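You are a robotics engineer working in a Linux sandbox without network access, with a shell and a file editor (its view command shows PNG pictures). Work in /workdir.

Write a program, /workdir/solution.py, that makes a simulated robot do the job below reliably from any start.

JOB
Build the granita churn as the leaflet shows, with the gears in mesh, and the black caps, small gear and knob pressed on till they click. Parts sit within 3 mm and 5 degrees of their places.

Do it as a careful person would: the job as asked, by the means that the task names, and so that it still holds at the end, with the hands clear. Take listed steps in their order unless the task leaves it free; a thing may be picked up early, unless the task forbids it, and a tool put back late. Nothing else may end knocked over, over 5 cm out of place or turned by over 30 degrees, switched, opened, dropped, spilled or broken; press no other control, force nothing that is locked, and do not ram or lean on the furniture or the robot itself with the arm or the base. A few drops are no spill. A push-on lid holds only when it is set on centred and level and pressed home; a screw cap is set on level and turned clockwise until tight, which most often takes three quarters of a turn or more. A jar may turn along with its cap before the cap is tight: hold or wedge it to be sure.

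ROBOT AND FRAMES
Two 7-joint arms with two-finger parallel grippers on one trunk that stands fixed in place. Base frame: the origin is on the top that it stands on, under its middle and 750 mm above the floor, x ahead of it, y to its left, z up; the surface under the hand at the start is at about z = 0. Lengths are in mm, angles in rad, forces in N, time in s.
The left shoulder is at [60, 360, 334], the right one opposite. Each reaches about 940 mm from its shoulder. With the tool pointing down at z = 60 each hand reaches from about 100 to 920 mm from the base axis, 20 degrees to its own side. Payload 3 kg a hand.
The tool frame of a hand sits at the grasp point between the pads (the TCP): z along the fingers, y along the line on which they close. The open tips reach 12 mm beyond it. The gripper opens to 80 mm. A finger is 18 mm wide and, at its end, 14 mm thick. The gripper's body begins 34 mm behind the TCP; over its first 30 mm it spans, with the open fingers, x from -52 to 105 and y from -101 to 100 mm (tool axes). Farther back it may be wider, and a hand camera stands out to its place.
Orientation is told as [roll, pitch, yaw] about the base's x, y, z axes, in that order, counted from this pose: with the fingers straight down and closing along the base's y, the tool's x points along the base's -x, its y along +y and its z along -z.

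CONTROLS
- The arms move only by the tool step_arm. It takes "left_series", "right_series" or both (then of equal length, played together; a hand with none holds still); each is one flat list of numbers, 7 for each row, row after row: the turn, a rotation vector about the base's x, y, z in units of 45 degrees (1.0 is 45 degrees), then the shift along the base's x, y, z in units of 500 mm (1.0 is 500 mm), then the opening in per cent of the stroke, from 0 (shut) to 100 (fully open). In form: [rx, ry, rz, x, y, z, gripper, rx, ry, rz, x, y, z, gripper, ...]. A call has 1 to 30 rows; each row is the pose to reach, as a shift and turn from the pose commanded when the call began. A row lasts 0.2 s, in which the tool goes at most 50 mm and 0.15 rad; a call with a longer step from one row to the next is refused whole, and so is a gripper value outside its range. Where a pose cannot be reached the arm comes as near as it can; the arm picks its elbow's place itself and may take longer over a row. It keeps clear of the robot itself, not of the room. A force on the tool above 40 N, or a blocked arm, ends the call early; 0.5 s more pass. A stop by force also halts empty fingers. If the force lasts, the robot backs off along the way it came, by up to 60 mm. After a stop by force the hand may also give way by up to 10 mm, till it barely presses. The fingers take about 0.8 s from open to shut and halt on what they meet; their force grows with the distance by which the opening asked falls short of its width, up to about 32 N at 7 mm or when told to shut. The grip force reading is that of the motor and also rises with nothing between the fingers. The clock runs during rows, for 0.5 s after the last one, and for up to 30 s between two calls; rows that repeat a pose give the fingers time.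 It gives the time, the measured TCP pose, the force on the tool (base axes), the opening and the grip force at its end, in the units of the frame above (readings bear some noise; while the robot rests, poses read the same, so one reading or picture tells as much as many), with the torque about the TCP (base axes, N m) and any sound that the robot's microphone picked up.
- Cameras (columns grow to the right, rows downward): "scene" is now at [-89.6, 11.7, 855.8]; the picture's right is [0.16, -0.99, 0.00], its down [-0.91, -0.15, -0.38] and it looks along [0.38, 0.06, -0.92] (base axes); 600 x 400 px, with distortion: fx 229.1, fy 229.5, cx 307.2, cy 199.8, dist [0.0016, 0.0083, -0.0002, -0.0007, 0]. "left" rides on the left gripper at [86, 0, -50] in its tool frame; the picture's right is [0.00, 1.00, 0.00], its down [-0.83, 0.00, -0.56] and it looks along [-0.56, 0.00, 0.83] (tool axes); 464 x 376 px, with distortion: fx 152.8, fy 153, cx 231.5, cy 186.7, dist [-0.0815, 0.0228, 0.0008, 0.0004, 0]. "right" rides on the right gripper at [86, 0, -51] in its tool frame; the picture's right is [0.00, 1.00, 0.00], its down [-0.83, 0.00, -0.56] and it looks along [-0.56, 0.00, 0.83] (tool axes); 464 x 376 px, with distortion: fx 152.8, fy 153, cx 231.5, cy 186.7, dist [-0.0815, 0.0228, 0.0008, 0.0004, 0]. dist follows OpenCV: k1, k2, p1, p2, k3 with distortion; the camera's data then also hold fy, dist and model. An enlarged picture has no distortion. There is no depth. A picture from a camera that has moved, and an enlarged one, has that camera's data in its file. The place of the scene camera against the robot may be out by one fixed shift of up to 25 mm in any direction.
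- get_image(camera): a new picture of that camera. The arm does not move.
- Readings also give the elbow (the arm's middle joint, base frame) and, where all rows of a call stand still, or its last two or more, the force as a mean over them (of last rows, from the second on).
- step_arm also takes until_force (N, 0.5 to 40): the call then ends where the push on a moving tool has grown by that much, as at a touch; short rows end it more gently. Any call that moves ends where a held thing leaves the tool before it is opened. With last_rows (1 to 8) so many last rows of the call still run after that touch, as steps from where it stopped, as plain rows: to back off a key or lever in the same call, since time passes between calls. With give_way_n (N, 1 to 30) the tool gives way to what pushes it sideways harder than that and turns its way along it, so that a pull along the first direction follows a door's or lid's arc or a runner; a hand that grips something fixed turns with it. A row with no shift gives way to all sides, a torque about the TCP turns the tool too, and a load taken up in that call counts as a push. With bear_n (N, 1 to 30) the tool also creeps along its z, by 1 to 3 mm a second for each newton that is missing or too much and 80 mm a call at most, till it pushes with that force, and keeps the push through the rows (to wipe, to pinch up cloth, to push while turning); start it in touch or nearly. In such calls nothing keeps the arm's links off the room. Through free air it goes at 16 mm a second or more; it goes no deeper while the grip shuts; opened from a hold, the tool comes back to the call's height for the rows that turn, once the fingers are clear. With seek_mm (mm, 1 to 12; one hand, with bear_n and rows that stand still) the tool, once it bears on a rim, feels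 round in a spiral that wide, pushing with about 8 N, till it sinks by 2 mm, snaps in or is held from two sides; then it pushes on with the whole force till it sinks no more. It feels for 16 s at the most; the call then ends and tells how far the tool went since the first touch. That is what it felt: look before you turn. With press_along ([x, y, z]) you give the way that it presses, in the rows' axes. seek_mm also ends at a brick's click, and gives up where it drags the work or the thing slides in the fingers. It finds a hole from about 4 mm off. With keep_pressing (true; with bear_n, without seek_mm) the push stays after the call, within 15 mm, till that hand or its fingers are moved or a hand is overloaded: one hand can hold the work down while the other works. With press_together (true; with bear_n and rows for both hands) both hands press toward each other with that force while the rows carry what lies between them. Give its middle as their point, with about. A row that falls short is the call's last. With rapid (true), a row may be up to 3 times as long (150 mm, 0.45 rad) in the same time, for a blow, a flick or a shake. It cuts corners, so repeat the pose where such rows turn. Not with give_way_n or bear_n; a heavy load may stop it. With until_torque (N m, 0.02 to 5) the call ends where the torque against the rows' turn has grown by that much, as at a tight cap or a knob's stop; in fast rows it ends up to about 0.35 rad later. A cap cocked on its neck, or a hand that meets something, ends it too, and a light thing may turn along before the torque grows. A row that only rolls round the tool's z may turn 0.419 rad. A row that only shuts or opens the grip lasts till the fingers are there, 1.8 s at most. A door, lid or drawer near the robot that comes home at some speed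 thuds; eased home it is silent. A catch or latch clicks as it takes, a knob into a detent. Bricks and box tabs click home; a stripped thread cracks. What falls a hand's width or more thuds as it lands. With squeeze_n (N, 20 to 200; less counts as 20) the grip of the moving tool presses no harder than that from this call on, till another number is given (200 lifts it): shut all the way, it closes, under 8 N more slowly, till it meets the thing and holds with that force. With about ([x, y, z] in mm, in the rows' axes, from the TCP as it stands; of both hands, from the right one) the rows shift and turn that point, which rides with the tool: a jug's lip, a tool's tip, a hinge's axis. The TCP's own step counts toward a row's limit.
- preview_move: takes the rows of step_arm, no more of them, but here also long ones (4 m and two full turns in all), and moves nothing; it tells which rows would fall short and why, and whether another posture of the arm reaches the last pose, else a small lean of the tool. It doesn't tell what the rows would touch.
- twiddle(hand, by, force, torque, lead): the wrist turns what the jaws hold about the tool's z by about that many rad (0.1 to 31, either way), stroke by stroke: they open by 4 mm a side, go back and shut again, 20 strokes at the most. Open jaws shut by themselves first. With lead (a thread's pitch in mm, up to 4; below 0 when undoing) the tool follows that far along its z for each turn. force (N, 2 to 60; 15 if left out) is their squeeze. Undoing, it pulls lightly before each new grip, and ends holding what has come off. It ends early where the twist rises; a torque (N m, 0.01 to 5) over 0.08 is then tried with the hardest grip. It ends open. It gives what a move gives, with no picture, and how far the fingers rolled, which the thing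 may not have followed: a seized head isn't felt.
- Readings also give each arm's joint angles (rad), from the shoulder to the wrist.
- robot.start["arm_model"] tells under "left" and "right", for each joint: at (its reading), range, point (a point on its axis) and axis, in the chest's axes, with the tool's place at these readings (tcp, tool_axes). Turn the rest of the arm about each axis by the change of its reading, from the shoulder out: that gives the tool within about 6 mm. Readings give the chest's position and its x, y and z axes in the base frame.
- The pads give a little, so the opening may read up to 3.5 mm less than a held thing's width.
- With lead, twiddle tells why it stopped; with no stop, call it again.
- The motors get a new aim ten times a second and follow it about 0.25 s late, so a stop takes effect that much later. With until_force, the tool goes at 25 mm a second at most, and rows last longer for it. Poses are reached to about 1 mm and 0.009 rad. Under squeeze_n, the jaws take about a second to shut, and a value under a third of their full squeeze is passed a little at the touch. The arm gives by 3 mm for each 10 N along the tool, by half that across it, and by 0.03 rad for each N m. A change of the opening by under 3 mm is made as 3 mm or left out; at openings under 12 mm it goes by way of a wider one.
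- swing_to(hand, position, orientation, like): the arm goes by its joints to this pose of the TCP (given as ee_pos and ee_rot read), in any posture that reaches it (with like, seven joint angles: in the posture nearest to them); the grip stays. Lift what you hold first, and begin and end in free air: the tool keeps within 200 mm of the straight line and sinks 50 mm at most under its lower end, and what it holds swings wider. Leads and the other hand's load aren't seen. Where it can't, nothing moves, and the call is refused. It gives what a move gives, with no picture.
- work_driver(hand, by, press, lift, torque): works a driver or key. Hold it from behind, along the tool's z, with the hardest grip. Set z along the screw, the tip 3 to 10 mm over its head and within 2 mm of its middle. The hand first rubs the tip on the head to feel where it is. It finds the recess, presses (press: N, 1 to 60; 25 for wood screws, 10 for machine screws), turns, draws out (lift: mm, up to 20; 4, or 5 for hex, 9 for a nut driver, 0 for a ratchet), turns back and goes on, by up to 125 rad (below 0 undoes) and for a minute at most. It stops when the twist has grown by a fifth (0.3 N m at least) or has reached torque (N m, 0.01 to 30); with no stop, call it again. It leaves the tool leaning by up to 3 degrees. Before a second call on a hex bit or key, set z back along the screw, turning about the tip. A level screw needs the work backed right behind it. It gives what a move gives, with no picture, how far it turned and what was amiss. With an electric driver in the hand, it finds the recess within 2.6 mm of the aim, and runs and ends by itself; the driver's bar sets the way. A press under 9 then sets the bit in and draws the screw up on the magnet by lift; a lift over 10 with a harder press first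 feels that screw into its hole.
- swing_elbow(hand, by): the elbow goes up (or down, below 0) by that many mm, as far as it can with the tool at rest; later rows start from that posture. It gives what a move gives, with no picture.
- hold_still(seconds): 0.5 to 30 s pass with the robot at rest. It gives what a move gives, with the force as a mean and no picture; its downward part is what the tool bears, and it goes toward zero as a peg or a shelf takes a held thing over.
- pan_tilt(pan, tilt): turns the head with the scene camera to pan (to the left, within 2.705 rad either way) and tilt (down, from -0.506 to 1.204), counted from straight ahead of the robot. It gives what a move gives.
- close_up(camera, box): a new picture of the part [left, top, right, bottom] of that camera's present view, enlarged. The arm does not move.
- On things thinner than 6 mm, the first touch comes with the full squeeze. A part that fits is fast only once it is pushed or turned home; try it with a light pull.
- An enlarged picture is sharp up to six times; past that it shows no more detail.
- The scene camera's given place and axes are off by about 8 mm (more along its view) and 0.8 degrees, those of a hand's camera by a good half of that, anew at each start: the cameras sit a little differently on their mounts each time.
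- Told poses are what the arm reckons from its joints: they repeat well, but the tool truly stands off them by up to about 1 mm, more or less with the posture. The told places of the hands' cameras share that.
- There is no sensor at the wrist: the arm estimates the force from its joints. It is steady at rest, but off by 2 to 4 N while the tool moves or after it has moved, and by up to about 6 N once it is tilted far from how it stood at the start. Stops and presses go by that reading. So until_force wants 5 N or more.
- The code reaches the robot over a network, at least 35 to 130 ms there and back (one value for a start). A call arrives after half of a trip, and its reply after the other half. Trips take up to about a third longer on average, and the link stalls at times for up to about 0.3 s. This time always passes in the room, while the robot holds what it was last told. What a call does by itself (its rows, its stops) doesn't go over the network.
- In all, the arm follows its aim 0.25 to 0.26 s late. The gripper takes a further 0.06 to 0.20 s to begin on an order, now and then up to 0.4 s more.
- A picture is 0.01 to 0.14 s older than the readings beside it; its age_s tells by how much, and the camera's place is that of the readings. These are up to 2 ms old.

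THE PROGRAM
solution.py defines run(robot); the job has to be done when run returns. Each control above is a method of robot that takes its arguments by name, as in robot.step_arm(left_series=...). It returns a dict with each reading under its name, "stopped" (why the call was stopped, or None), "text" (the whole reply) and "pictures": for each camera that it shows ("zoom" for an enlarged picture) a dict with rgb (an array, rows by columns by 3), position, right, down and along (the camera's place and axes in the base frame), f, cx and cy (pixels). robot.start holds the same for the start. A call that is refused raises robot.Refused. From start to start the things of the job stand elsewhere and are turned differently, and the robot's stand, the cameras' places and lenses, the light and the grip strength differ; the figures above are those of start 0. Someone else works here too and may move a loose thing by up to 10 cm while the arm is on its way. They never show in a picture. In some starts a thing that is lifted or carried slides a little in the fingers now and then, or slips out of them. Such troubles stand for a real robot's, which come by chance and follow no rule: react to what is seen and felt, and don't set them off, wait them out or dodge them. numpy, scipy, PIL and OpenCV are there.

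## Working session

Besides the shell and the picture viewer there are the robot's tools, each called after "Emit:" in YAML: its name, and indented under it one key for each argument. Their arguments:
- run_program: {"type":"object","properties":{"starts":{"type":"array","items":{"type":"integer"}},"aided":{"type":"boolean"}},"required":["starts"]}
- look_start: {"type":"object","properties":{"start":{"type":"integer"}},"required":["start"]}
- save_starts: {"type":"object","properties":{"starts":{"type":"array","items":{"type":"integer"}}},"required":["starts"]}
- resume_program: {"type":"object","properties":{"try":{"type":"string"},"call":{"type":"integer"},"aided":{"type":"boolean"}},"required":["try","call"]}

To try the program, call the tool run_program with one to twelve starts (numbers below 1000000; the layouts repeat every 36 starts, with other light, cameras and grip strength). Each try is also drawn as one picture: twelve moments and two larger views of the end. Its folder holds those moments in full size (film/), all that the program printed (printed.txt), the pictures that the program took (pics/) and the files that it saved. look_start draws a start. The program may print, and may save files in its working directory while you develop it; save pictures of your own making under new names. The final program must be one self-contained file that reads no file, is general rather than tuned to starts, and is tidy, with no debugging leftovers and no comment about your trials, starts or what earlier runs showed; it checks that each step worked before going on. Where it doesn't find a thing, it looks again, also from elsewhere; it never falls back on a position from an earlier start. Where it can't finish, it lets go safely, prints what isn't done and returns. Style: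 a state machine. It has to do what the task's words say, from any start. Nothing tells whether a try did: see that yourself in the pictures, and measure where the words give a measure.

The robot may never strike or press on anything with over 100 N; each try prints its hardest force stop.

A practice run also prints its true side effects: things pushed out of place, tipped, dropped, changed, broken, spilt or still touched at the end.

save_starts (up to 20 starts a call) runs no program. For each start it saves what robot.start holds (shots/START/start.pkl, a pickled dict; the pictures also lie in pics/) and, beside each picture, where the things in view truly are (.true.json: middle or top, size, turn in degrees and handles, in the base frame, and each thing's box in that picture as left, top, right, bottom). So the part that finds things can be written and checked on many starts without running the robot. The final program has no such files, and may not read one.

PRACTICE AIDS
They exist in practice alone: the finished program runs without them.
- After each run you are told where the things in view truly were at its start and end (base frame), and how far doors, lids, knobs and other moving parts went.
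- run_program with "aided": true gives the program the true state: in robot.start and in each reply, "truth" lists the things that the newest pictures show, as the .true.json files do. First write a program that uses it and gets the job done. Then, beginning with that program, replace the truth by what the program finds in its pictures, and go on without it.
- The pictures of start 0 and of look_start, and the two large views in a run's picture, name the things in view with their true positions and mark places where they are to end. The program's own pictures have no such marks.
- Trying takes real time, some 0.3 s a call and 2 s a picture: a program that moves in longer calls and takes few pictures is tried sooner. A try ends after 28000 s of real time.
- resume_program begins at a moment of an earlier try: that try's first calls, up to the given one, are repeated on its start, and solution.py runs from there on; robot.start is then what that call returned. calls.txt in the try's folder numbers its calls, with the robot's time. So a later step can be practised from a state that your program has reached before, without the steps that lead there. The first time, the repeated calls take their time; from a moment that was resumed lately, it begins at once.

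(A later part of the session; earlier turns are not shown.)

```bash
cd /workdir && cat src/i_churn.py | head -420
```

```text
# ---------------------------------------------------------------- the state machine

STATIONS = {'right': [(240, -880), (420, -770), (240, -660), (420, -550), (240, -440), (420, -330), (240, -220),
                      (420, -110), (190, -50)],
            'left': [(190, 130), (420, 110), (270, 250), (420, 330), (240, 440)]}
SURVEY_HEIGHT, BELOW_FINGERS = 400.0, (100, 0, 364, 214)
PARKED = {'right': tool_at(280, -560, 600), 'left': tool_at(260, 490, 620)}
FOUND = 0.45
MOST_SETBACKS, MOST_STATES = 20, 150  # for one part
IN_HAND = (1.5, 0.5, 1.5, 0.02, 0.04, 0.01)
TOUCH = 7.0

Plan = collections.namedtuple('Plan', 'cost part hand grasp part_pose fetch bring target')


class Churn:
    """Each state is a method that does its share of the job and returns the next state."""

    def __init__(self, robot):
        self.robot = robot
        self.hands = [Hand(robot, name) for name in ('right', 'left')]
        self.trunk = Trunk([hand.arm.shoulder for hand in self.hands])
        unexplored = BENCH[::8, ::8].reshape(-1, 2)
        self.clutter = as_balls(np.c_[unexplored, np.where(unexplored[:, 0] > 400, 250, 150)], 12.0)
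        self.walls = np.array([740.0, 700.0])
        bare = Room(self.clutter, self.walls, self.trunk, MAST_BALLS)
        self.parks = {hand.name: bare.best_posture(hand.arm, [PARKED[hand.name]])[1] for hand in self.hands}
        self.close_views, self.wide_views = [], []
        self.stand, self.parts, self.built = None, [], []
        self.plan = None  # for the part that is being dealt with
        self.aim = np.eye(4)  # that part's planned turn on its seat
        self.bias, self.clarity = np.eye(4), 1.0  # how that part showed in the fingers when it was taken
        self.clicks = 0  # how many the hand had heard before that part
        self.retreat = None  # the height and the pose by which the hand gets back into free air
        self.clues = []  # where to look first for a missing part
        self.setbacks, self.barred, self.trouble, self.failed = 0, [], None, None

    def run(self):
        state, states_spent = self.rise, collections.Counter()
        while state:
            states_spent[len(self.built)] += 1
            if self.setbacks >= MOST_SETBACKS or states_spent[len(self.built)] > MOST_STATES:
                return self.give_up()
            try:
                state = state()
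            except (Trouble, self.robot.Refused) as trouble:
                print(f'{state.__name__}: {trouble}')
                self.setbacks, self.trouble, self.failed = self.setbacks + 1, trouble, state
                state = self.recover

    @property
    def step(self):
        return STEPS[len(self.built)]

    @property
    def part(self):
        return self.plan.part

    @property
    def hand(self):
        return self.plan.hand

    # ------------------------------------------------------------ helpers: moving about

    def other(self, hand):
        return self.hands[hand is self.hands[0]]

    def room(self, hand, without=None, parked=True):
        """What a hand must keep clear of, with the other arm parked or where it is."""
        other = self.other(hand)
        things = [as_balls(part.skin, 0.0) for part in self.parts if part is not without
                  and part.holder not in self.hands and not (without and part.holder is without)]
        links = np.vstack([other.arm.column,
                           other.arm.balls(self.parks[other.name] if parked else other.joints, other.load)])
        return Room(np.vstack([self.clutter] + things), self.walls, self.trunk,
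                    np.vstack([MAST_BALLS, links + (0, 0, 0, 18), (*other.arm.shoulder, Trunk.SHOULDER_FENCE)]))

    def park(self, hand):
        if norm(origin(hand.pose) - origin(PARKED[hand.name])) > 20:
            hand.travel(self.parks[hand.name], self.room(hand, parked=False))

    def go(self, hand, posture):
        """Takes a hand to a posture, once the other arm is out of the way."""
        self.park(self.other(hand))
        hand.travel(posture, self.room(hand))

    def go_to(self, way):
        """Takes the hand to the top of a way, and asks the robot whether it would follow it down."""
        try:
            self.go(self.hand, way.posture)
            if not self.hand.can_follow(way.poses[1:]):
                raise NoWay(f'the {self.hand.name} arm cannot reach down as planned')
        except NoWay:
            self.barred.append((self.hand.name, way.poses[-1]))
            raise
        self.retreat = way.poses[1][2, 3], way.poses[0]

    def back_off(self):
        """Takes the hand straight up, and from there back to where it came down from."""
        if self.retreat:
            (height, hover), hand = self.retreat, self.hand
            if hand.pose[2, 3] < height - 2:
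                hand.move(raised(hand.pose, height - hand.pose[2, 3]), pace=12)
            if hand.pose[2, 3] < hover[2, 3] - 5:
                hand.move(hover, pace=25)
            self.retreat = None

    def let_go(self):
        self.hand.unload()
        self.hand.grip(self.plan.grasp.width + RELEASE)
        self.back_off()

    def visit(self, hand, poses, count):
        """Takes the hand to as many of the poses as it can reach, up to `count`; yields at each."""
        room = self.room(hand)
        for pose in poses:
            found = count and room.around_hand(pose, hand.gap) > 15 and room.best_posture(hand.arm, [pose], 3.0)
            if found and room.around_arm(hand.arm, found[1], hand.load) > 10:
                try:
                    self.go(hand, found[1])
                except NoWay:
                    continue
                count -= 1
                yield pose

    def circle_over(self, hand, point, height, count):
        """Visits poses from which the hand's camera looks down on a point from several sides."""
        heading = yaw_of(hand.pose @ POINTING_DOWN)
        poses = [standing(*point[:2], height + back / 3, heading + turned) @ tool_at(-back, 0, 0)
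                 for back in (0, 110, 220) for turned in (0, 1.2, -1.2, 2.4, -2.4)]
        return self.visit(hand, poses, count)

    def tour(self, hand, variant):
        """Visits the stations over the hand's side of the bench; each `variant` has other points of view."""
        heading, aside = 0.5 * np.sin(2.0 * variant), 50 * np.sin(1.3 * variant)
        stations = [tool_at(x, y + aside, SURVEY_HEIGHT, heading) for x, y in STATIONS[hand.name]]
        return self.visit(hand, stations, len(stations))

    # ------------------------------------------------------------ helpers: looking

    def screened(self, views, part):
        """The views, with the hand and all the other parts as what may hide `part`."""
        for view in views:
            view.blockers[1:] = [(other.shape, other.pose) for other in self.parts if other is not part
                                 and norm(origin(other.pose) - origin(part.pose)) < 250]
        return views

    def look(self, hand, part, margin):
        return self.screened([hand.look_at(part.skin[::20], margin)], part)[0]

    def detect(self, kind, views):
        """Adds the parts of a kind that are still missing, as far as the views show them; tells how many."""
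        missing = sum(step.kind is kind for step in STEPS) - sum(part.kind is kind for part in self.parts)
        added = []
        for mark, rest, spot in candidates(kind, views, missing):
            part = Part(kind, rest, spot)
            if len(added) < missing and mark > FOUND and not any(overlap(each, part) for each in self.parts + added):
                added.append(part)
        self.parts += added
        return len(added)

    def sight_loose(self, span, least, turned):
        """Takes a close look at the part on the bench and updates its pose; its merit must be above `least`."""
        part = self.part
        spot, mark = settle(part.rest, part.spot, [self.look(self.hand, part, span + 6)], span, turned)
        if mark < least:
            raise Lost(f'the {part.kind.name} is not where it was')
        part.lay(part.rest, spot)

    def sight_stand(self, views):
        """Updates the stand's pose, and so those of the parts in it; tells whether the views show enough for that."""
        stand, views = self.stand, self.screened(views, self.stand)
        if edge_count(stand.shape, stand.pose, views) < 70:
            return False
        for span in (3, 10, 30):
            pose = stand.pose if span == 3 else search(stand.shape, stand.pose, views, (span, span, 0, 0, 0, span / 120))
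            pose, support = fit(stand.shape, pose, views, (span, span, 0.3, 0, 0, span / 120))
            if support > 0.62:
                stand.local = pose
                return True
        raise StandMoved('the stand is not where it was')

    def sight_seat(self):
        """Updates the seat's pose by the stand or, where the hand hides that, by the part that bears the seat."""
        base = self.base()
        if not self.sight_stand([self.look(self.hand, self.stand, 10)]) and base is not self.stand:
            views = [self.look(self.hand, base, 8)]
            if edge_count(base.shape, base.pose, views) > 70:
                pose, support = fit(base.shape, base.pose, views, (1.5, 1.5, 0, 0, 0, 0.02))
                if support < 0.4:
                    raise StandMoved(f'the {base.kind.name} is not where it was')
                base.attach(self.stand, pose)

    def fit_load(self, view, local):
        """The pose of the held part in the tool's frame, as the view shows it near `local`, and its support."""
        tool, support = fit(self.part.shape.moved(local), view.tool, [view], IN_HAND, (8, 5, 3, 2, 2))
        return inverse(view.tool) @ tool @ local, support

    def sight_load(self):
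        """Follows the held part, which may have slid or swung in the fingers."""
        view, last = self.look(self.hand, self.part, 14), self.part.local @ inverse(self.bias)
        seen, support = self.fit_load(view, last)
        if support < self.clarity - 0.04:
            found = search(self.part.shape.moved(last), view.tool, [view], (8, 0, 10, 0, 0.25, 0))
            starts = [inverse(view.tool) @ found] + [shift(*-view.tool[2, :3] * slide) for slide in (3, 6, 9, 12)]
            other = max((self.fit_load(view, start @ last) for start in starts), key=lambda each: each[1])
            if other[1] > support + 0.06:
                seen, support = other
        if support > 0.4 * self.clarity:
            self.part.local = seen @ self.bias

    def sight_built(self):
        """Looks at the part on its seat from two sides and updates its pose; returns that pose's merit."""
        part, hand, views, closer = self.part, self.hand, [], []
        for _ in self.circle_over(hand, origin(part.pose), 260, 2):
            views.append(self.look(hand, self.stand, 10))
            closer.append(self.look(hand, part, 14))
        self.sight_stand(views)
        closer, twist = self.screened(closer, part), 0.05 * bool(part.kind.period)
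        starts = [part.pose, search(part.shape, part.pose, closer, (3, 3, 3, 0, 0, twist))]
        fits = [fit(part.shape, start, closer, (2, 2, 3, 0, 0, twist)) for start in starts]
        if max(support for _, support in fits) < 0.55:
            higher = search(part.shape, raised(part.pose, 8), closer, (4, 4, 8, 0, 0, 2 * twist))
            fits.append(fit(part.shape, higher, closer, (2, 2, 3, 0.05, 0.05, twist)))
        part.attach(self.stand, max(fits, key=lambda each: each[1])[0])
        return merit(part.shape, part.pose, closer)

    # ------------------------------------------------------------ helpers: planning

    def base(self):
        return next((part for part in self.built if part.kind is self.step.base), self.stand)

    def seat(self):
        """The pose that the present step's part is to have."""
        step, stand = self.step, self.stand.pose
        x, y, _ = carry(inverse(stand) @ self.base().pose, (*step.at, 0))
        return stand @ standing(x, y, step.z, step.yaw)

    def height(self):
        """How far the part is above its seat."""
        return self.part.pose[2, 3] - self.seat()[2, 3]

    def seats(self, part):
        """The (cost, pose) pairs in which a part may sit on its seat."""
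        seat = self.seat()
        if part.kind is not LARGE_GEAR:
            return [(0.0, seat @ turn(Z * yaw)) for yaw in spins(part.kind.period)]
        small = self.built[-1].pose
        across = np.arctan2(*(origin(seat) - origin(small))[1::-1])
        meshing = across - CRANK_TO_TOOTH - (yaw_of(small) + PI / 12 - across) / 2
        first = wrap(meshing - yaw_of(seat), PI / 12)
        return [(1.5 if yaw else 0.0, seat @ turn(Z * (first + yaw))) for yaw in spins(PI / 12)]

    def free_spots(self, part):
        """Yields poses on the bench, with much room around them, in which a part may be put down."""
        rest, room = part.kind.rests[0], self.room(self.hands[0], without=part)
        grid = np.array([(x, y, 20) for x in range(240, 520, 20) for y in range(-440, 320, 20)], float)
        yaws = np.arange(0, rest.period - 0.01, PI / 6) if rest.alike > 1 else [0.0]
        footprint = thinned(rest.shape.skin * (1, 1, 0), 25)
        space = np.array([room.around_points(grid[:, None] + carry(turn(Z * yaw), footprint)).min(1) for yaw in yaws])
        worth = np.minimum(space, 90) - norm(grid[:, :2] - (330, origin(self.stand.pose)[1])) / 15
        worth[:, norm(grid[:, :2] - origin(part.pose)[:2]) < 30] -= 50
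        worth[space < 20] = -np.inf
        while np.isfinite(worth.max()):
            row, cell = np.unravel_index(worth.argmax(), worth.shape)
            yield standing(*grid[cell, :2], 0, yaws[row])
            worth[row, norm(grid - grid[cell]) < 70] = -np.inf

    def stopovers(self, part, bound=EASY - 0.5):
        """The (cost, pose) pairs in which a part may be put down so that it can then be built in within `bound`."""
        rest, kept, targets = part.kind.rests[0], (part.rest, part.holder, part.local), []
        turns = spins(rest.period if rest.alike > 1 else 0)
        for spot in list(itertools.islice(self.free_spots(part), 40 if rest.alike > 1 else 4)):
            part.lay(rest, spot)
            onward = self.best_plan(part, self.seats(part), bound)
            if onward:
                targets += [(onward.cost / 3, spot @ turn(Z * each) @ rest.pose) for each in turns]
            if len(targets) > max(5, len(turns)):
                break
        part.rest, part.holder, part.local = kept
        return targets

    def allowed(self, hand, ends):
        """The (cost, tool pose) pairs, with no end of cost for those at which this hand has failed."""
        barred = [pose for name, pose in self.barred if name == hand.name]
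        return [(np.inf if any(norm(origin(end) - origin(pose)) < 6 and norm(rotvec_between(end, pose)) < 0.12
                               for pose in barred) else cost, end) for cost, end in ends]

    def heights(self, targets):
        """How far over these targets (cost, pose) the way down is plumb, and where it begins: above the posts."""
        if on_bench(targets[0][1]):
            return (NEAR,), 130
        return (self.step.lead + 14,), max(self.step.lead + 45, 205 - targets[0][1][2, 3])

    def best_plan(self, part, targets, bound):
        """The cheapest way to take a part to one of the `targets` (cost, pose) or, with None, just to take it."""
        rooms = {hand: self.room(hand, without=part) for hand in self.hands if hand.aimed}
        room, best = next(iter(rooms.values())), None
        poses = [part.spot @ turn(Z * yaw) @ part.rest.pose for yaw in spins(part.rest.period)]
        for grasp in part.rest.grasps:
            if grasp.cost + 0.3 >= bound:
                break
            gap, hold = opening_for(grasp), inverse(part.rest.pose) @ turn(-Z * grasp.skew) @ grasp.pose
            picks = priced(room, [(grasp.cost, pose) for pose in poses], inverse(part.rest.pose) @ grasp.pose, gap)
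            if min(cost for cost, _ in picks) >= bound:
                continue
            places = priced(room, targets or [], hold, grasp.width + RELEASE)
            load = carry(inverse(hold), part.shape.skin[::8])
            for hand in rooms:
                change = 0.3 if self.plan and hand is not self.hand else 0.0
                left = bound - change - min((cost for cost, _ in places), default=0.0)
                fetch = best_way(rooms[hand], hand.arm, self.allowed(hand, picks), gap, load, left)
                if fetch and not targets:
                    bound = change + fetch.cost
                    best = Plan(bound, part, hand, grasp, poses[fetch.end], fetch, None, None)
                elif fetch and (bring := best_way(rooms[hand], hand.arm, self.allowed(hand, places), gap, load,
                                                  bound - change - fetch.cost, *self.heights(targets))):
                    bound = change + fetch.cost + bring.cost
                    best = Plan(bound, part, hand, grasp, poses[fetch.end], fetch, bring, targets[bring.end][1])
        return best

    def best_tug(self, thing, plans, way):
        """The best of the `plans` for sliding a thing along `way`, priced by how well the next part can then be taken."""
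        kept, tugs = thing.local, []
        body = np.vstack([part.skin[::4] for part in self.parts if thing in (part, part.holder)])
        for plan in plans:
            start, end = plan.fetch.poses[2], shift(*way) @ plan.fetch.poses[2]
            room, arm = self.room(plan.hand, without=thing), plan.hand.arm
            if (passable(room, start, end, plan.grasp.width, carry(inverse(start), body))
                    and room.best_posture(arm, [start, end])):
                thing.local = shift(*way) @ kept
                away = best_way(self.room(plan.hand, without=plan.part), arm, [(0.0, end)], plan.grasp.width + RELEASE,
                                -Z[None] * 50, HARD)
                tugs += [plan._replace(bring=away)] if away else []
                thing.local = kept
        thing.local = shift(*way) @ kept
        takes = [take.cost for part in self.loose() if tugs and (take := self.best_plan(part, None, HARD))]
        thing.local = kept
        return takes and min(tugs, key=lambda tug: tug.cost)._replace(cost=min(takes))

    def cheapest(self, parts, offer, bound):
        """The best plan for taking any of the parts to one of the targets on `offer` for it."""
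        best = None
        for part in parts:
            targets = offer(part)
            best = targets and self.best_plan(part, targets, best.cost if best else bound) or best
        return best

    def loose(self):
        """The parts on the bench that would do for the present step."""
        return [part for part in self.parts if part.kind is self.step.kind and part.holder is None]

    def adopt(self, plan):
        self.plan, self.aim = plan, inverse(self.seat()) @ plan.target

    # ------------------------------------------------------------ states: getting to know the bench

    def rise(self):
        for hand in self.hands:
            hand.move(raised(hand.pose, max(0, SURVEY_HEIGHT - hand.pose[2, 3])))
        return self.survey

    def survey(self):
        self.close_views, self.wide_views = [], []
        for hand in self.hands:
            views = []
            for _ in self.tour(hand, self.setbacks):
                views.append(hand.look(BELOW_FINGERS))
                self.wide_views.append(hand.look_wide())
            if not views:
                raise Trouble(f'the {hand.name} hand reached no point of view')
            hand.wood = np.median([view.wood for view in views if view.colours], 0)
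            self.close_views += views
        self.walls = np.minimum(bench_limits(self.wide_views) - 5, 735)
        return self.find_stand

    def find_stand(self):
        found = candidates(STAND, self.close_views, 0)
        if not found or found[0][0] < FOUND:
            raise Trouble('the stand is not to be seen')
        self.stand = Part(STAND, *found[0][1:])
        self.parts = [self.stand]
        return self.calibrate

    def calibrate(self):
        """Finds how each camera truly sits on its hand, from views all round the stand."""
        stand, seen = self.stand, []
        x, y, _ = origin(stand.pose)
        for hand in reversed(self.hands):
            ahead = np.arctan2(y - hand.arm.shoulder[1], x - hand.arm.shoulder[0])
            poses = [standing(x, y, z, ahead + hand.arm.side * heading) @ tool_at(forward, 0, 0, 0, lean)
                     for heading, z, forward, lean in ((-1.6, 290, 10, 0), (-0.6, 330, 130, 0.3), (0.3, 300, -110, -0.4),
                                                       (1.3, 290, 10, 0), (2.6, 290, 10, 0), (0, 340, -250, -0.6),
                                                       (0, 400, 0, 0), (0.4, 420, -330, -0.6))]
            views = [self.look(hand, stand, 15) for _ in self.visit(hand, poses, 5)]
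            for offset in np.vstack([0 * X, 4 * np.eye(3), -4 * np.eye(3)]) if len(views) > 1 else []:
                for view in views:
                    view.pose = view.told @ shift(*offset)
                pose, support = fit(stand.shape, stand.pose, views, (8, 8, 1, 0, 0, 0.05), (20, 14, 10, 7, 5, 3, 2, 2),
                                    (8, 8, 8, 0.02, 0.02, 0.02))
                if support > 0.75:
                    hand.correction, hand.aimed = inverse(views[0].told) @ views[0].pose, True
                    stand.local, seen = pose, seen + views
                    break
        if not seen:
            raise Trouble('the cameras could not be calibrated on the stand')
        for view in self.close_views + self.wide_views:
            view.pose = view.told @ view.hand.correction
        vote = badge_side(stand.pose, seen + self.close_views)
        if abs(vote) < 0.1:
            raise Trouble('the badge on the stand is not to be seen')
        stand.local = stand.pose @ turn(Z * PI * (vote < 0))
        return self.map_bench

    def map_bench(self):
        for kind in (PACK, CAN, PADDLE, LID, BRIDGE, LARGE_GEAR, CAP, SMALL_GEAR, KNOB):
            self.detect(kind, self.close_views)
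        self.clutter = clutter(obstacle_points(self.wide_views), self.parts)
```

```bash
cd /workdir && sed -n 420,760p src/i_churn.py
```

```text
        self.clutter = clutter(obstacle_points(self.wide_views), self.parts)
        self.close_views, self.wide_views = [], []
        return self.choose

    # ------------------------------------------------------------ states: fetching a part

    def choose(self):
        """Picks the next part and a plan for it: straight to its seat if that is easy, else by way of a free spot."""
        if len(self.built) == len(STEPS):
            return self.finish
        if not self.loose():
            return self.seek
        best = self.cheapest(self.loose(), self.seats, EASY)
        in_reach = [] if best else [part for part in self.loose() if self.best_plan(part, None, HARD)]
        for offer in (self.stopovers, self.seats, functools.partial(self.stopovers, bound=HARD)):
            best = best or self.cheapest(in_reach, offer, HARD)
        if not best:
            return self.make_room
        self.adopt(best)
        best.part.local = best.part_pose
        return self.approach

    def make_room(self):
        """Plans a short tug, at the next part or else at the stand, after which a hand can take that part."""
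        choices = [(part, [part]) for part in self.loose()]
        if any(norm(origin(part.pose) - origin(self.stand.pose)) < 320 for part in self.loose()):
            choices.append((self.stand, [part for part in self.built if part.kind is PACK]))
        for thing, handles in choices:
            plans = [plan for plan in (self.best_plan(part, None, 3 * HARD) for part in handles) if plan]
            for length in (42, 75, 110) if plans else ():
                tugs = [tug for way in length * circle(12) if (tug := self.best_tug(thing, plans, way))]
                if tugs:
                    self.plan = min(tugs, key=lambda tug: tug.cost)
                    return self.tug
        return self.trim_margins

    def trim_margins(self):
        """Gives up some of the safety margin over the clutter near the next part; the hand will feel its way there."""
        for part in self.loose():
            self.clutter[norm(self.clutter[:, :2] - origin(part.pose)[:2]) < 150, 2] -= 12
        self.setbacks += 4
        raise Trouble(f'there is no clear way to take the {self.step.kind.name}')

    def tug(self):
        """Slides a part over the bench, or the stand by a pack that sits in it."""
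        hand, part, plan = self.hand, self.part, self.plan
        thing, way = part.holder or part, origin(plan.bring.poses[2]) - origin(plan.fetch.poses[2])
        self.setbacks += 2
        self.go_to(plan.fetch)
        hand.grip(opening_for(plan.grasp))
        if thing is part:
            part.local = plan.part_pose
            self.sight_loose(8, 0.35, False)
        pose = part.spot @ plan.grasp.pose if thing is part else plan.fetch.poses[2]
        hand.move(raised(pose, plan.fetch.lift))
        self.close_fingers(pose)
        hand.slide(way + Z, pace=3, until_force=34)
        moved = shift(*(origin(hand.pose) - origin(pose))[:2])
        thing.local = moved @ thing.spot @ turn(Z * plan.grasp.skew) @ thing.rest.pose if thing is part else moved @ thing.pose
        self.retreat = plan.bring.poses[1][2, 3], plan.bring.poses[0]
        self.let_go()
        return self.choose if thing is part else self.seek_stand

    def approach(self):
        self.go_to(self.plan.fetch)
        if self.hand.opening < Hand.STROKE:
            self.hand.grip(Hand.STROKE)
        self.sight_loose(8, 0.35, True)
        shifted = norm(self.part.skin - carry(self.plan.part_pose, self.part.shape.skin)).max()
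        if shifted > 4:
            self.retreat = None
            return self.choose
        return self.grasp

    def grasp(self):
        part, hand = self.part, self.hand
        hand.grip(opening_for(self.plan.grasp))
        hand.move(raised(part.spot @ self.plan.grasp.pose, self.plan.fetch.lift))
        self.sight_loose(2, 0.2, False)
        self.close_on(part.spot @ self.plan.grasp.pose)
        way_out = self.trunk.way_out(part.skin)
        if way_out.any():
            hand.slide(Z * 5)
            hand.slide(way_out, pace=10)
        return self.carry

    def close_fingers(self, pose):
        """Goes down around the part and grips it."""
        self.hand.move(raised(pose, 5), pace=6, until_force=TOUCH + 1)
        self.hand.move(pose, pace=3)
        self.hand.grip(0)
        if abs(self.hand.gap - self.plan.grasp.width) > 2.5:
            raise Lost(f'the fingers did not close on the {self.part.kind.name} as they should')

    def close_on(self, pose):
        """Grips the part and notes how it lies in the fingers."""
        part, hand = self.part, self.hand
        self.close_fingers(pose)
        part.local = part.local if part.holder else part.spot @ turn(Z * self.plan.grasp.skew) @ part.rest.pose
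        view = self.look(hand, part, 10)
        x, _, z = carry(inverse(view.tool), origin(pose))
        nod = rotvec_between(view.tool, pose) @ pose[:3, 1]
        part.holder, part.local = hand, shift(x, 0, z) @ turn(Y * nod) @ inverse(pose) @ part.pose
        seen, self.clarity = self.fit_load(view, part.local)
        self.bias = inverse(seen) @ part.local
        hand.take_on(carry(part.local, part.shape.skin))
        self.clicks = hand.clicks

    def carry(self):
        self.back_off()
        self.sight_load()
        self.go_to(self.plan.bring)
        return self.set_down if on_bench(self.plan.target) else self.insert

    def route(self):
        """Plans anew for the part in the hand: to its seat or, after repeated trouble, to a free spot."""
        part, plan, hand = self.part, self.plan, self.hand
        room, load = self.room(hand), carry(part.local, part.shape.skin[::8])
        for offer in (self.seats, self.stopovers) if self.setbacks % 3 else (self.stopovers, self.seats):
            targets = offer(part)
            places = self.allowed(hand, priced(room, targets, inverse(part.local), plan.grasp.width + RELEASE))
            bring = targets and best_way(room, hand.arm, places, hand.gap, load, HARD, *self.heights(targets))
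            if bring:
                self.adopt(plan._replace(bring=bring, target=targets[bring.end][1]))
                return self.carry
        raise Trouble(f'there is nowhere to take the {part.kind.name}')

    def set_down(self):
        part, hand = self.part, self.hand
        self.sight_load()
        pose = self.plan.target @ inverse(part.local)
        hand.move(raised(pose, NEAR))
        if hand.slide(-Z * (NEAR - 5), pace=5, until_force=TOUCH):
            hand.slide(-Z * min(7, hand.clearance - 0.6), pace=1.2, until_force=5)
        rest = part.kind.rests[0]
        part.lay(rest, self.plan.target @ inverse(rest.pose))
        self.let_go()
        self.setbacks += 1
        return self.choose

    # ------------------------------------------------------------ states: building it in

    def insert(self):
        """Brings the part over its seat, looking at both on the way down."""
        part, step, hand = self.part, self.step, self.hand
        for height in (step.lead + 14, step.lead + 2.5):
            self.sight_load()
            self.sight_seat()
            over = raised(self.seat() @ self.aim, height) @ inverse(part.local)
            hand.align(over, carry(part.local, part.shape.skin[::10]))
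        self.retreat = over[2, 3] + 8, self.retreat[1]
        return self.lower

    def lower(self):
        """Lowers the part till it bears, and feels for the way on wherever it catches."""
        hand, catches = self.hand, 0
        while self.height() > 4:
            before = self.height()
            way, pace = (12, 1.5) if before > self.step.lead - 4 or catches else (before - 3, 4)
            if not hand.slide(-Z * min(way, before - 2), pace=pace, until_force=TOUCH) and self.height() > before - 1:
                self.sight_load()
                if self.height() < max(4, self.step.lead - 60):
                    break
                catches += 1
                if catches > 4:
                    raise Trouble(f'the {self.part.kind.name} did not go in')
                self.work_free(catches)
        return self.press

    def work_free(self, catches):
        """Twists the large gear into mesh; feels in a spiral for any other hole."""
        hand, down = self.hand, [0, 0, -1]
        if self.part.kind is LARGE_GEAR and self.height() < GEAR_THICKNESS + 1 and catches % 2:
            twists = np.outer(np.sin(np.arange(1, 17) * PI / 8), (0, 0, 0, 0, 0, 0.12))
            hand.rows(twists, bear_n=6, press_along=down, about=(origin(self.part.pose) - origin(hand.pose)).tolist())
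        else:
            hand.rows(np.zeros((3, 6)), bear_n=12, seek_mm=3, press_along=down)

    def press(self):
        for push in (16, 23) if self.step.clicks else (10,):
            if self.hand.clicks == self.clicks:
                self.hand.slide(-Z * (max(self.height(), 0) + 3 + 0.4 * push), pace=1.2, until_force=push)
        return self.centre if self.part.kind is LID else self.release

    def centre(self):
        """Draws the can and the paddle onto the stand's axis by the lid, so that the bridge will go on."""
        off = origin(self.stand.pose) - origin(self.part.pose)
        self.hand.align(shift(*off[:2], 0.6) @ self.hand.pose, np.zeros((1, 3)))
        for part in self.built[-2:]:
            part.local = shift(*-origin(part.local)[:2]) @ part.local
        return self.release

    def release(self):
        self.part.attach(self.stand, self.seat() @ self.aim)
        self.let_go()
        return self.check

    def check(self):
        """Looks whether the part sits as it should."""
        part, hand = self.part, self.hand
        hand.grip(Hand.STROKE)
        if self.sight_built() < 0.2:
            raise Lost(f'the {part.kind.name} is not on its seat')
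        if self.height() > 2.5 or self.step.clicks and hand.clicks == self.clicks:
            self.setbacks += 1
            return self.push_home if self.step.clicks and self.height() < 5 else self.retake
        self.built.append(part)
        self.setbacks, self.barred, self.clues = 0, [], []
        return self.choose

    def retake(self):
        """Takes hold of a part that sits too high, to lower it again."""
        hand, pose = self.hand, self.part.spot @ turn(-Z * self.plan.grasp.skew) @ self.plan.grasp.pose
        self.go_to(self.plan.bring)
        hand.grip(opening_for(self.plan.grasp))
        hand.move(raised(pose, NEAR))
        self.retreat = pose[2, 3] + self.step.lead + 10, self.retreat[1]
        self.close_on(pose)
        return self.lower

    def push_home(self):
        """Presses on the top of a part that has not clicked, with the fingers shut."""
        part, hand = self.part, self.hand
        top = part.skin[:, 2].max()
        room, ends = self.room(hand, without=part), [tool_at(*origin(part.pose)[:2], top + 11.7, yaw) for yaw in spins(0)]
        way = best_way(room, hand.arm, priced(room, [(0.0, end) for end in ends], np.eye(4), 0), 0, np.zeros((1, 3)),
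                       HARD, rise=70)
        if not way:
            raise Trouble(f'there is no way to press on the {part.kind.name}')
        self.go_to(way)
        hand.grip(0)
        hand.move(raised(way.poses[-1], 5), pace=10)
        hand.slide(-Z * 24, pace=1.2, until_force=30)
        self.back_off()
        if hand.clicks == self.clicks and self.height() < 1.2:
            self.clicks = -1
        return self.check

    # ------------------------------------------------------------ states: trouble and the end

    def recover(self):
        """Gets the hand back into free air and decides where to take up the job again."""
        if self.close_views or not self.stand:
            return self.survey
        if self.failed in (self.trim_margins, self.route):
            self.barred = []
        if self.failed in (self.grasp, self.tug):
            self.barred.append((self.hand.name, self.plan.fetch.poses[-1]))
        if not self.plan or self.part not in self.parts:
            return self.choose
        part, hand = self.part, self.hand
        if part in self.built:
            if self.retreat:
                self.let_go()
            return self.seek_stand if self.failed == self.tug else self.choose
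        if hand.held_gap:
            self.back_off()
            return self.seek_stand if isinstance(self.trouble, StandMoved) else self.route
        slipped, missed = part.holder is hand, isinstance(self.trouble, Lost)
        if slipped and self.failed in (self.insert, self.lower, self.press):
            return self.release
        if slipped or missed:
            self.clues = [origin(part.pose)] + [origin(self.plan.part_pose)] * slipped
            self.parts.remove(part)
        self.let_go()
        return self.seek_stand if isinstance(self.trouble, StandMoved) else self.resume

    def resume(self):
        """Takes up the job again by what has become of the part."""
        if self.part not in self.parts:
            return self.seek
        if self.part.holder is self.hand:
            return self.route
        return self.choose if self.part.holder is None or self.part in self.built else self.check

    def seek(self):
        """Looks for a missing part: around where it was last seen, then all over the bench."""
        kind, hands = self.step.kind, [hand for hand in self.hands if hand.aimed]
        for hand in hands:
            if hand.opening < Hand.STROKE:
                hand.grip(Hand.STROKE)
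        for clue in self.clues:
            hand = min(hands, key=lambda each: norm(each.arm.shoulder - clue) - 300 * (each is self.hand))
            views = [hand.look_at(clue * (1, 1, 0), 170) for _ in self.circle_over(hand, clue, 300, 3)]
            if self.detect(kind, views):
                break
        else:
            views = [hand.look(BELOW_FINGERS) for hand in self.hands for _ in self.tour(hand, self.setbacks + 1)]
            if not self.detect(kind, views):
                self.setbacks += 3
                raise Trouble(f'the {kind.name} is not to be seen')
        self.clutter = apart_from(self.parts[-1:], self.clutter)
        return self.choose

    def seek_stand(self):
        """Finds the stand again after it has been moved."""
        stand, hand = self.stand, self.hand
        views = [hand.look_at(origin(stand.pose), 220) for _ in self.circle_over(hand, origin(stand.pose), 380, 3)]
        found = [spot for mark, _, spot in candidates(STAND, views, 0) if mark > 0.2
                 and norm(origin(spot) - origin(stand.pose)) < 160]
        if found:
            stand.local = found[0] @ turn(Z * PI * (found[0][:3, 0] @ stand.pose[:3, 0] < 0))
        self.sight_stand(views)
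        return self.resume

    def give_up(self):
        """Puts down what is held, clears the hands away and tells what is left to do."""
        for last_step in (self.put_away, *(functools.partial(self.park, hand) for hand in self.hands)):
            try:
                last_step()
            except (Trouble, self.robot.Refused) as trouble:
                print(f'give_up: {trouble}')
        print('Not done:', ', '.join(step.kind.name for step in STEPS[len(self.built):]) or 'parking the hands')

    def put_away(self):
        if self.plan and self.hand.held_gap:
            self.back_off()
            self.adopt(self.plan._replace(bring=self.plan.fetch, target=self.plan.part_pose))
            self.go_to(self.plan.bring)
            self.set_down()
        elif self.plan:
            self.let_go()

    def finish(self):
        for hand in self.hands:
            self.park(hand)
        print('The churn is built.')


def run(robot):
    Churn(robot).run()
```

```bash
cd /workdir && cat src/g_kit.py src/h_survey.py
```

```text
# ---------------------------------------------------------------- how the parts lie, are held and go together

CELL = 3.0
BENCH = np.stack(np.meshgrid(np.arange(-20, 790, CELL), np.arange(-1000, 790, CELL), indexing='ij'), -1)
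PAD = np.array([(x, 0, z) for x in np.linspace(-9, 9, 19) for z in np.linspace(-7, 11.7, 19)])
LEANS = ((0.0, 0.0), (0.2, 0.5), (-0.2, 0.6), (0.4, 1.0), (-0.4, 1.2), (0.6, 1.8))
FINE = (0.0, PI / 36, -PI / 36)
EASY, HARD = 5.5, 30.0  # bounds on the cost of a plan; a grasp that costs more will only do for a tug

# The closing fingers turn the part on the bench by `skew`.
Grasp = collections.namedtuple('Grasp', 'pose width cost skew', defaults=[0.0])


def pinches(width, tip, top, headings, leans=LEANS, x=0.0, y=0.0, cost=0.0, beyond=0.0):
    """Grasps with the fingertips at the height `tip`, and the pads, as far as they lie below `top`, around (x, y).

    That point lies `beyond` mm farther out toward the tips of a leaning hand.
    """
    grasps = []
    for heading, (lean, lean_cost) in itertools.product(headings, leans):
        pose = tool_at(0, 0, 0, heading, lean)
        pad, ahead = carry(pose, PAD), unit(pose[:3, 2] * (1, 1, 0))
        z = max(tip - pad[:, 2].min(), 2.5 - carry(pose, hand_corners(0)[8:])[:, 2].min())
        touching = pad[pad[:, 2] + z < top]
        if len(touching) > 12:
            middle = touching.mean(0) + beyond * ahead
            if np.sum(np.abs((touching - middle) @ ahead + 2 * (cost > HARD)) < 0.5) >= 3:
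                grasps.append(Grasp(shift(x - middle[0], y - middle[1], z) @ pose, width, cost + lean_cost))
    return grasps


def reaches(width, tip, top, headings, cost=0.0):
    """Grasps with the hand leaning far over, for things that lie close to the robot."""
    leans = ((-0.55, 2.0), (0.8, 2.2), (0.88, 2.4), (0.95, 2.6), (-0.62, 2.8))
    return [grasp for beyond in (0, 3, 5.5, 8, 10.5) for grasp in pinches(
        width, tip, top, headings, leans, cost=cost + beyond ** 2 / 12 + HARD * (beyond > 4), beyond=beyond)]


def askew(grasps):
    """The grasps, and the same with the hand turned so that it has to swing the part round as it closes."""
    return grasps + [Grasp(turn(Z * skew) @ grasp.pose, grasp.width, grasp.cost + 3 + 4 * abs(skew), skew)
                     for grasp in grasps for skew in (0.3, -0.3, 0.65, -0.65)]


def spins(period):
    """The turns after which a thing is the same again; a period of 0 stands for a round thing."""
    return np.arange(0, 2 * PI - 0.01, period or PI / 12)


class Rest:
    """A way in which a part lies on the bench; `pose` is the part's pose in a frame on the bench below it.

    It is looked for at the height `level`. It is the same again after a turn by `period`,
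    and nearly the same after one by `alike`.
    """

    def __init__(self, shape, level, period, grasps, alike=None, pose=np.eye(4)):
        self.shape, self.level, self.pose = shape.moved(pose), level, pose
        self.period, self.alike = period, alike or period
        self.grasps = sorted(grasps, key=lambda grasp: grasp.cost)
        self.radius = norm(self.shape.skin[:, :2]).max()

    def stencil(self):
        """Weights, a millimetre apart, that respond to the paint as it shows from straight above."""
        reach = np.arange(-np.ceil(self.radius) - 21, np.ceil(self.radius) + 22)
        points = np.stack(np.meshgrid(reach, reach, [0], indexing='ij'), -1).reshape(-1, 3)
        inside = np.concatenate([self.shape.shows_paint(chunk, Z * 1e5) for chunk in np.array_split(points, 20)])
        apart = ndimage.distance_transform_edt(~inside.reshape(len(reach), -1))
        inside, around = apart < 1.5, (apart > 6) & (apart < 20)
        return (inside / inside.sum() - 0.9 * around / around.sum()).astype(np.float32)

    def response(self, share, yaw):
        size = len(self.stencil)
        cells = 2 * int(size / CELL / 2) + 1
        warp = cv2.getRotationMatrix2D((size // 2, size // 2), np.degrees(yaw), 1 / CELL)
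        warp[:, 2] += cells // 2 - size // 2
        weights = cv2.warpAffine(cv2.GaussianBlur(self.stencil, (0, 0), CELL / 2), warp, (cells, cells))
        return cv2.filter2D(share, -1, weights * CELL ** 2, borderType=cv2.BORDER_REPLICATE)


# Built in, a part is the same again after a turn by `period`.
Kind = collections.namedtuple('Kind', 'name shape period rests')


def upright(name, shape, level, period, grasps, alike=None):
    return Kind(name, shape, period, [Rest(shape, level, period, grasps, alike)])


def knob_kind():
    """The knob lies on its side: a hand that leans one way takes it, and leans the other way to set it on."""
    shape, lying = knob_shape(), shift(-16.5, 0, 8.5) @ turn(Y * np.radians(88))
    grasps = (pinches(18, 1.4, 15.6, [0], ((PI / 4, 0.0), (0.65, 0.4), (0.92, 0.6)), x=2.5)
              + askew(pinches(18, 1.4, 15.6, [0, PI], LEANS[:5], cost=EASY) + reaches(18, 1.4, 13, [0, PI], EASY))
              + pinches(33, 1.4, 15.6, [PI / 2, -PI / 2], LEANS[:5], cost=EASY + 3)
              + reaches(33, 1.4, 13, [PI / 2, -PI / 2], EASY + 3))
    return Kind('knob', shape, 0, [Rest(shape, 9, 2 * PI, grasps, PI, lying)])


STAND = upright('stand', stand_shape(), 80, PI, [])
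PACK = upright('chiller pack', pack_shape(), 80, PI,
               askew(pinches(20, 75.8, 92, [0]) + reaches(20, 75.8, 92, [0]))
               + pinches(66, 75.8, 92, [PI / 2], cost=0.2) + pinches(66, 82, 92, [PI / 2], cost=1.7)
               + [grasp for x in (20, -20) for grasp in pinches(20, 75.8, 92, [0], x=x, cost=1.2)]
               + reaches(66, 80, 92, [PI / 2]))
CAN = upright('can', can_shape(), 103, 0,
              pinches(3.6, 78, 105, [0, PI], y=40.6) + pinches(3.6, 95.7, 105, [0, PI], y=40.6, cost=2.5))
PADDLE = upright('paddle', paddle_shape(), 70, PI / 2, pinches(10, 110, 134, np.arange(4) * PI / 8))
LID = upright('lid', lid_shape(), 9, 0,
              pinches(27, 12, 27, [0]) + pinches(27, 17, 27, [0], cost=2.0) + reaches(27, 13, 27, FINE))
BRIDGE = upright('bridge', bridge_shape(), 6, 2 * PI,
                 [grasp for x in (2, 18, -15, 55, -50, 88, -88) for grasp in pinches(
                     30, 1.6, 9, [0, PI], x=x, cost=abs(x - 2) / 15)]
                 + pinches(7.5, 11.5, 24, np.arange(1, 24) * PI / 12, x=AXLE_X, cost=5.0), PI)
CAP = upright('cap', cap_shape(), 12, 0, pinches(19, 2.2, 16, [0]) + reaches(19, 2.2, 16, FINE))
SMALL_GEAR = upright('small gear', small_gear_shape(), 10, PI / 6,
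                     pinches(16.5, 13.2, 20.5, [0, PI / 12]) + reaches(16.5, 13, 20.5, np.arange(4) * PI / 24))
BETWEEN_TEETH = CRANK_TO_TOOTH + PI / 24 + spins(PI / 12)
LARGE_GEAR = upright('large gear', large_gear_shape(), 8, 2 * PI,
                     pinches(50.5, 1.6, 11, BETWEEN_TEETH) + reaches(50.5, 1.6, 11, BETWEEN_TEETH), PI / 12)
KNOB = knob_kind()

# The leaflet's steps. A part goes to the place `at` on its `base`, at the height `z` and the turn `yaw`
# in the stand's frame. It first meets something `lead` mm above that.
Step = collections.namedtuple('Step', 'kind base at z yaw lead clicks')
STEPS = (
    [Step(PACK, STAND, carry(pose, -Y * SLOT_Y)[:2], FLOOR_Z, yaw_of(pose), 73, False) for pose in QUARTERS]
    + [Step(CAN, STAND, (0, 0), FLOOR_Z, 0, 94, False),
       Step(PADDLE, STAND, (0, 0), 16, 0, 101, False),
       Step(LID, PADDLE, (0, 0), 110, 0, 55, False),
       Step(BRIDGE, STAND, (0, 0), BRIDGE_Z, 0, 25, False)]
    + [Step(CAP, STAND, (side * POST_X, 0), 150, 0, 14, True) for side in (1, -1)]
    + [Step(SMALL_GEAR, BRIDGE, (0, 0), 150.8, np.radians(11.4), 15, True),
       Step(LARGE_GEAR, BRIDGE, (AXLE_X, 0), 151, -PI / 2, 16, False),
       Step(KNOB, LARGE_GEAR, (CRANK_RADIUS, 0), 163.3, 0, 14, True)])


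class Part:
    """A part of the kit. Its pose is told in the frame of its `holder`: the bench (None), a hand or the stand."""

    def __init__(self, kind, rest, spot):
        self.kind, self.shape = kind, kind.shape
        self.lay(rest, spot)

    def lay(self, rest, spot):
        self.rest, self.holder, self.local = rest, None, spot @ rest.pose

    def attach(self, holder, pose):
        self.holder, self.local = holder, inverse(holder.pose) @ pose

    @property
    def pose(self):
        return self.local if self.holder is None else self.holder.pose @ self.local

    @property
    def spot(self):
        return self.pose @ inverse(self.rest.pose)

    @property
    def skin(self):
        return carry(self.pose, self.shape.skin)


# ---------------------------------------------------------------- choosing a grasp and the ways to and from it

# The poses of a way lead from free air down to the `end`-th of the poses that were on offer.
Way = collections.namedtuple('Way', 'cost poses lift posture end')
NEAR, RELEASE = 35.0, 9.0
DRIFTS = ((0, 0.0), (70, 0.0), (70, 0.9), (70, -0.9), (130, 0.0), (110, 1.5), (110, -1.5))  # how far, and which way round


def opening_for(grasp):
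    return min(Hand.STROKE, (grasp.width + 18 * abs(np.sin(grasp.skew))) / np.cos(grasp.skew) + 12)


def tightness(room):
    return 2.5 * np.exp(-room / 7) if room > 1.5 else np.inf


def on_bench(pose):
    return pose[2, 3] < FLOOR_Z - 2


def priced(room, targets, hold, gap):
    """The (cost, tool pose) pairs for holding a part at each of the `targets` (cost, pose)."""
    return [(cost + tightness(room.around_hand(pose @ hold, gap)), pose @ hold) for cost, pose in targets]


def between(start, end, count):
    return [shift(*(origin(end) - origin(start)) * share) @ start for share in np.linspace(0, 1, count)]


def passable(room, near, hover, gap, load):
    """Whether the hand and its load have room between two poses close to the robot."""
    poses = between(near, hover, 7)
    passed = np.vstack([carry(pose, load) for pose in poses[2:]])
    slanting = norm(origin(hover)[:2] - origin(near)[:2]) > 1
    return (room.around_trunk(passed) > 4 and (not slanting or room.around_points(passed).min() > 3)
            and all(room.around_hand(pose, gap) > 1.5 for pose in poses))


def best_way(room, arm, ends, gap, load, bound, lifts=(NEAR, 22.0), rise=130.0):
    """The cheapest way down to one of the `ends` (cost, tool pose), with `load` (points) in the hand on part of it.

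    Its last stretch, as long as one of the `lifts`, is plumb. Close to the robot it may come in on a slant.
    """
    best = None
    for index, (cost, end) in sorted(enumerate(ends), key=lambda each: each[1][0]):
        if cost >= bound:
            break
        outward = np.r_[min(origin(end)[:2] - np.vstack([(0, 0), room.trunk.axes]), key=norm), 0]
        close = norm(outward) < 300
        least = close and room.best_posture(arm, [end], bound - cost)
        for (drift, aside), lift in itertools.product(DRIFTS, lifts) if least else [(DRIFTS[0], lifts[0])] * (not close):
            extra = cost + drift / 300 + abs(aside) / 2 + (lifts[0] - lift) / 15
            if close and extra + least[0] >= bound:
                continue
            near, hover = raised(end, lift), shift(*carry(turn(Z * aside), drift * unit(outward)) + Z * rise) @ end
            found = ((not close or passable(room, near, hover, gap, load))
                     and room.best_posture(arm, between(hover, near, 2 + close) + [end], bound - extra))
            if found:
                bound = extra + found[0]
                best = Way(bound, [hover, near, end], lift, found[1], index)
    return best


# ---------------------------------------------------------------- finding the parts on the bench

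def paint_map(views, paint, level):
    """For each cell of the bench, the share of the views that show the paint at that height over it."""
    points = np.concatenate([BENCH, np.full(BENCH.shape[:2] + (1,), level)], -1)
    total, count = np.zeros((2,) + BENCH.shape[:2], np.float32)
    for view in views:
        pixels = view.project(points)
        seen = view.contains(pixels)
        total[seen] += sample(view.likeness(paint), pixels[seen])
        count += seen
    return total / (count + 0.5)


def proposals(rest, views, count):
    """The likeliest poses of a part, judged by its paint alone."""
    share = paint_map(views, rest.shape.paint, rest.level)
    yaws = np.arange(0, min(rest.alike, PI), 0.2 if rest.radius < 60 else 0.1) if rest.alike > 1 else [0.0]
    scores = np.array([rest.response(share, yaw) for yaw in yaws])
    best, poses = scores.max(0), []
    while len(poses) < count and best.max() > 0.08:
        cell = np.unravel_index(best.argmax(), best.shape)
        poses.append(standing(*BENCH[cell], 0, yaws[scores[:, cell[0], cell[1]].argmax()]))
        best[norm(BENCH - BENCH[cell]) < np.clip(1.3 * rest.radius, 20, 42)] = 0
    return poses


def merit(shape, pose, views):
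    """0 to 1: how well the two best views bear a pose out."""
    marks = sorted(support * np.sqrt(max(paint, 0)) * min(1.0, 1.5 * shown)
                   for support, paint, shown in (evidence(shape, pose, view) for view in views))
    return float(np.mean(marks[-2:])) if marks else 0.0


def settle(rest, spot, views, span=8.0, turned=True):
    """Fits a part that lies within `span` of a spot and may be `turned`; returns the true spot and its merit."""
    shape, middle = rest.shape, carry(spot, rest.shape.skin.mean(0))
    views = sorted((view for view in views if view.contains(view.project(middle), 8)),
                   key=lambda view: norm(origin(view.pose) - middle))[:4]
    if not views:
        return spot, 0.0
    freedom = np.array([span, span, 0, 0, 0, min(0.25, 1.2 * span / rest.radius) * (rest.alike > 1)])
    spot = fit(shape, search(shape, spot, views, freedom), views, freedom, (4, 3, 2, 2))[0]
    if turned and 0 < rest.alike < 1 and views[0].pixel_size(middle) < 0.8:
        freedom = np.array([1, 1, 0, 0, 0, rest.alike / 2])
        spot = fit(shape, search(shape, spot, views, freedom, 1.5), views, freedom, (3, 2, 2))[0]
    yaws = np.arange(0.0, rest.period - 0.01, rest.alike) if rest.period and turned else [0.0]
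    spots = [spot @ turn(Z * yaw) for yaw in yaws]
    if len(spots) == 2:
        spots[1] = fit(shape, spots[1], views, freedom, (5, 3, 2, 2))[0]
    merits = [merit(shape, each, views) for each in spots]
    return spots[np.argmax(merits)], max(merits)


def candidates(kind, views, count):
    """The (merit, rest, spot) at which a kind of part may lie, the best first."""
    found = [(mark, rest, spot) for rest in kind.rests
             for spot, mark in (settle(rest, guess, views) for guess in proposals(rest, views, count + 4))]
    return sorted(found, key=lambda each: -each[0])


def overlap(a, b):
    return a.shape.distance(carry(inverse(a.pose), b.skin)).min() < -2


def badge_side(pose, views):
    """Above 0 if the stand's yellow badge shows on the pose's -y side, below 0 if on the other; 0 if unseen."""
    vote = 0.0
    for side, view in itertools.product((1, -1), views):
        points = carry(pose, [(x, -74 * side, 43 + z) for x in (-8, 0, 8) for z in (-8, 0, 8)])
        facing = unit(origin(view.pose) - points[4]) @ pose[:3, 1] * -side
        if facing > 0.15 and view.shows(points).all():
            yellow, teal = (sample(view.likeness(paint), view.project(points)).mean() for paint in (YELLOW, TEAL))
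            vote += side * facing * (2 * yellow - teal)
    return vote


# ---------------------------------------------------------------- mapping everything else

def level_warp(view, z):
    """The homography from (x, y) at the height z to the view's pixels."""
    back = inverse(view.pose)
    return view.matrix() @ np.c_[back[:3, :2], back[:3, 2] * z + back[:3, 3]]


def raised_points(view, others):
    """Points that stand off the bench, found by sweeping a level upward till the views agree."""
    def plain(each):
        tones = each.blurred(0.6) - (each.wood[0], 0, 0)
        return np.where(each.open[..., None], tones, 9).astype(np.float32)

    levels, size = np.arange(0, 300, 4.0), tuple(view.size)
    own, theirs = plain(view), [plain(other) for other in others]
    slopes = [cv2.blur(np.abs(cv2.Sobel(view.blurred(0.8), -1, *way)).sum(2), (5, 5)) for way in ((1, 0), (0, 1))]
    rows, columns = np.nonzero((np.minimum(*slopes) > 0.12) & (view.likeness(WOOD) < 0.5)
                               & ndimage.binary_erosion(view.open, iterations=3))
    costs = []
    for z in levels:
        back, each = np.linalg.inv(level_warp(view, z)), []
        for other, tones in zip(others, theirs):
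            warped = cv2.warpPerspective(tones, level_warp(other, z) @ back, size,
                                         flags=cv2.INTER_LINEAR | cv2.WARP_INVERSE_MAP, borderValue=(9, 9, 9))
            change = np.minimum(cv2.transform(cv2.absdiff(warped, own), np.ones((1, 3))), 0.5)
            each.append(cv2.blur(change, (7, 7))[rows, columns])
        costs.append(np.sort(each, 0)[:2].mean(0))
    costs = np.array(costs)
    height, least = levels[costs.argmin(0)], costs.min(0)
    rival = np.where(np.abs(levels[:, None] - height) > 15, costs, 1).min(0)
    sure = (least < 0.2) & (least < 0.75 * rival) & (height > 10) & (height < levels[-1])
    return view.on_level(np.c_[columns, rows][sure], height[sure, None])


def obstacle_points(views):
    """Points on whatever stands on the bench; each is borne out by two views."""
    clouds = []
    for view in views:
        others = sorted(views, key=lambda other: norm(origin(other.pose) - origin(view.pose)))[1:5]
        clouds.append(thinned(raised_points(view, others), 5.0))
    points = np.vstack(clouds)
    votes = sum(cKDTree(cloud).query_ball_point(points, 10.0, return_length=True) >= 3 for cloud in clouds if len(cloud))
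    return thinned(points[votes >= 2], 6.0)


def bench_limits(views):
    """How far the bench was seen to reach ahead and to the left; walls may begin there."""
    wooden = ndimage.binary_opening(paint_map(views, WOOD, 0) > 0.4, iterations=5)
    labels = ndimage.label(wooden)[0]
    return BENCH[labels == np.bincount(labels[wooden]).argmax()].max(0)


def apart_from(parts, points):
    """The points that do not lie over or beside one of the parts."""
    for part in parts:
        sides = ConvexHull(part.skin[:, :2]).equations
        points = points[(points[:, :2] @ sides[:, :2].T + sides[:, 2]).max(1) > 14]
    return points


def clutter(points, parts):
    """Balls on the things that are not parts of the kit.

    The cameras miss thin upright pieces, so a low thing of some size is taken to be as tall as a pack.
    """
    points = apart_from(parts, points)
    cells = np.round((points[:, :2] - BENCH[0, 0]) / 8).astype(int)
    keep = ((cells >= 0) & (cells < 250)).all(1)
    heights = np.zeros((250, 250))
    np.maximum.at(heights, tuple(cells[keep].T), points[keep, 2])
    labels, count = ndimage.label(ndimage.binary_dilation(heights > 0))
    balls = [np.zeros((0, 3))]
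    for label in range(1, count + 1):
        footprint = ndimage.binary_erosion(ndimage.binary_fill_holes(labels == label))
        if footprint.sum() < 12:
            continue
        tall = np.percentile(heights[footprint], 90) > 150
        for cell in np.argwhere(footprint):
            top = heights[tuple(cell)] if tall else max(heights[tuple(cell)], 88)
            balls.append([(*(BENCH[0, 0] + 8 * cell), z) for z in np.arange(top, 0, -10)[:3 if tall else None]])
    return as_balls(np.vstack([each for each in balls if len(each)] or balls), 6.0)
```

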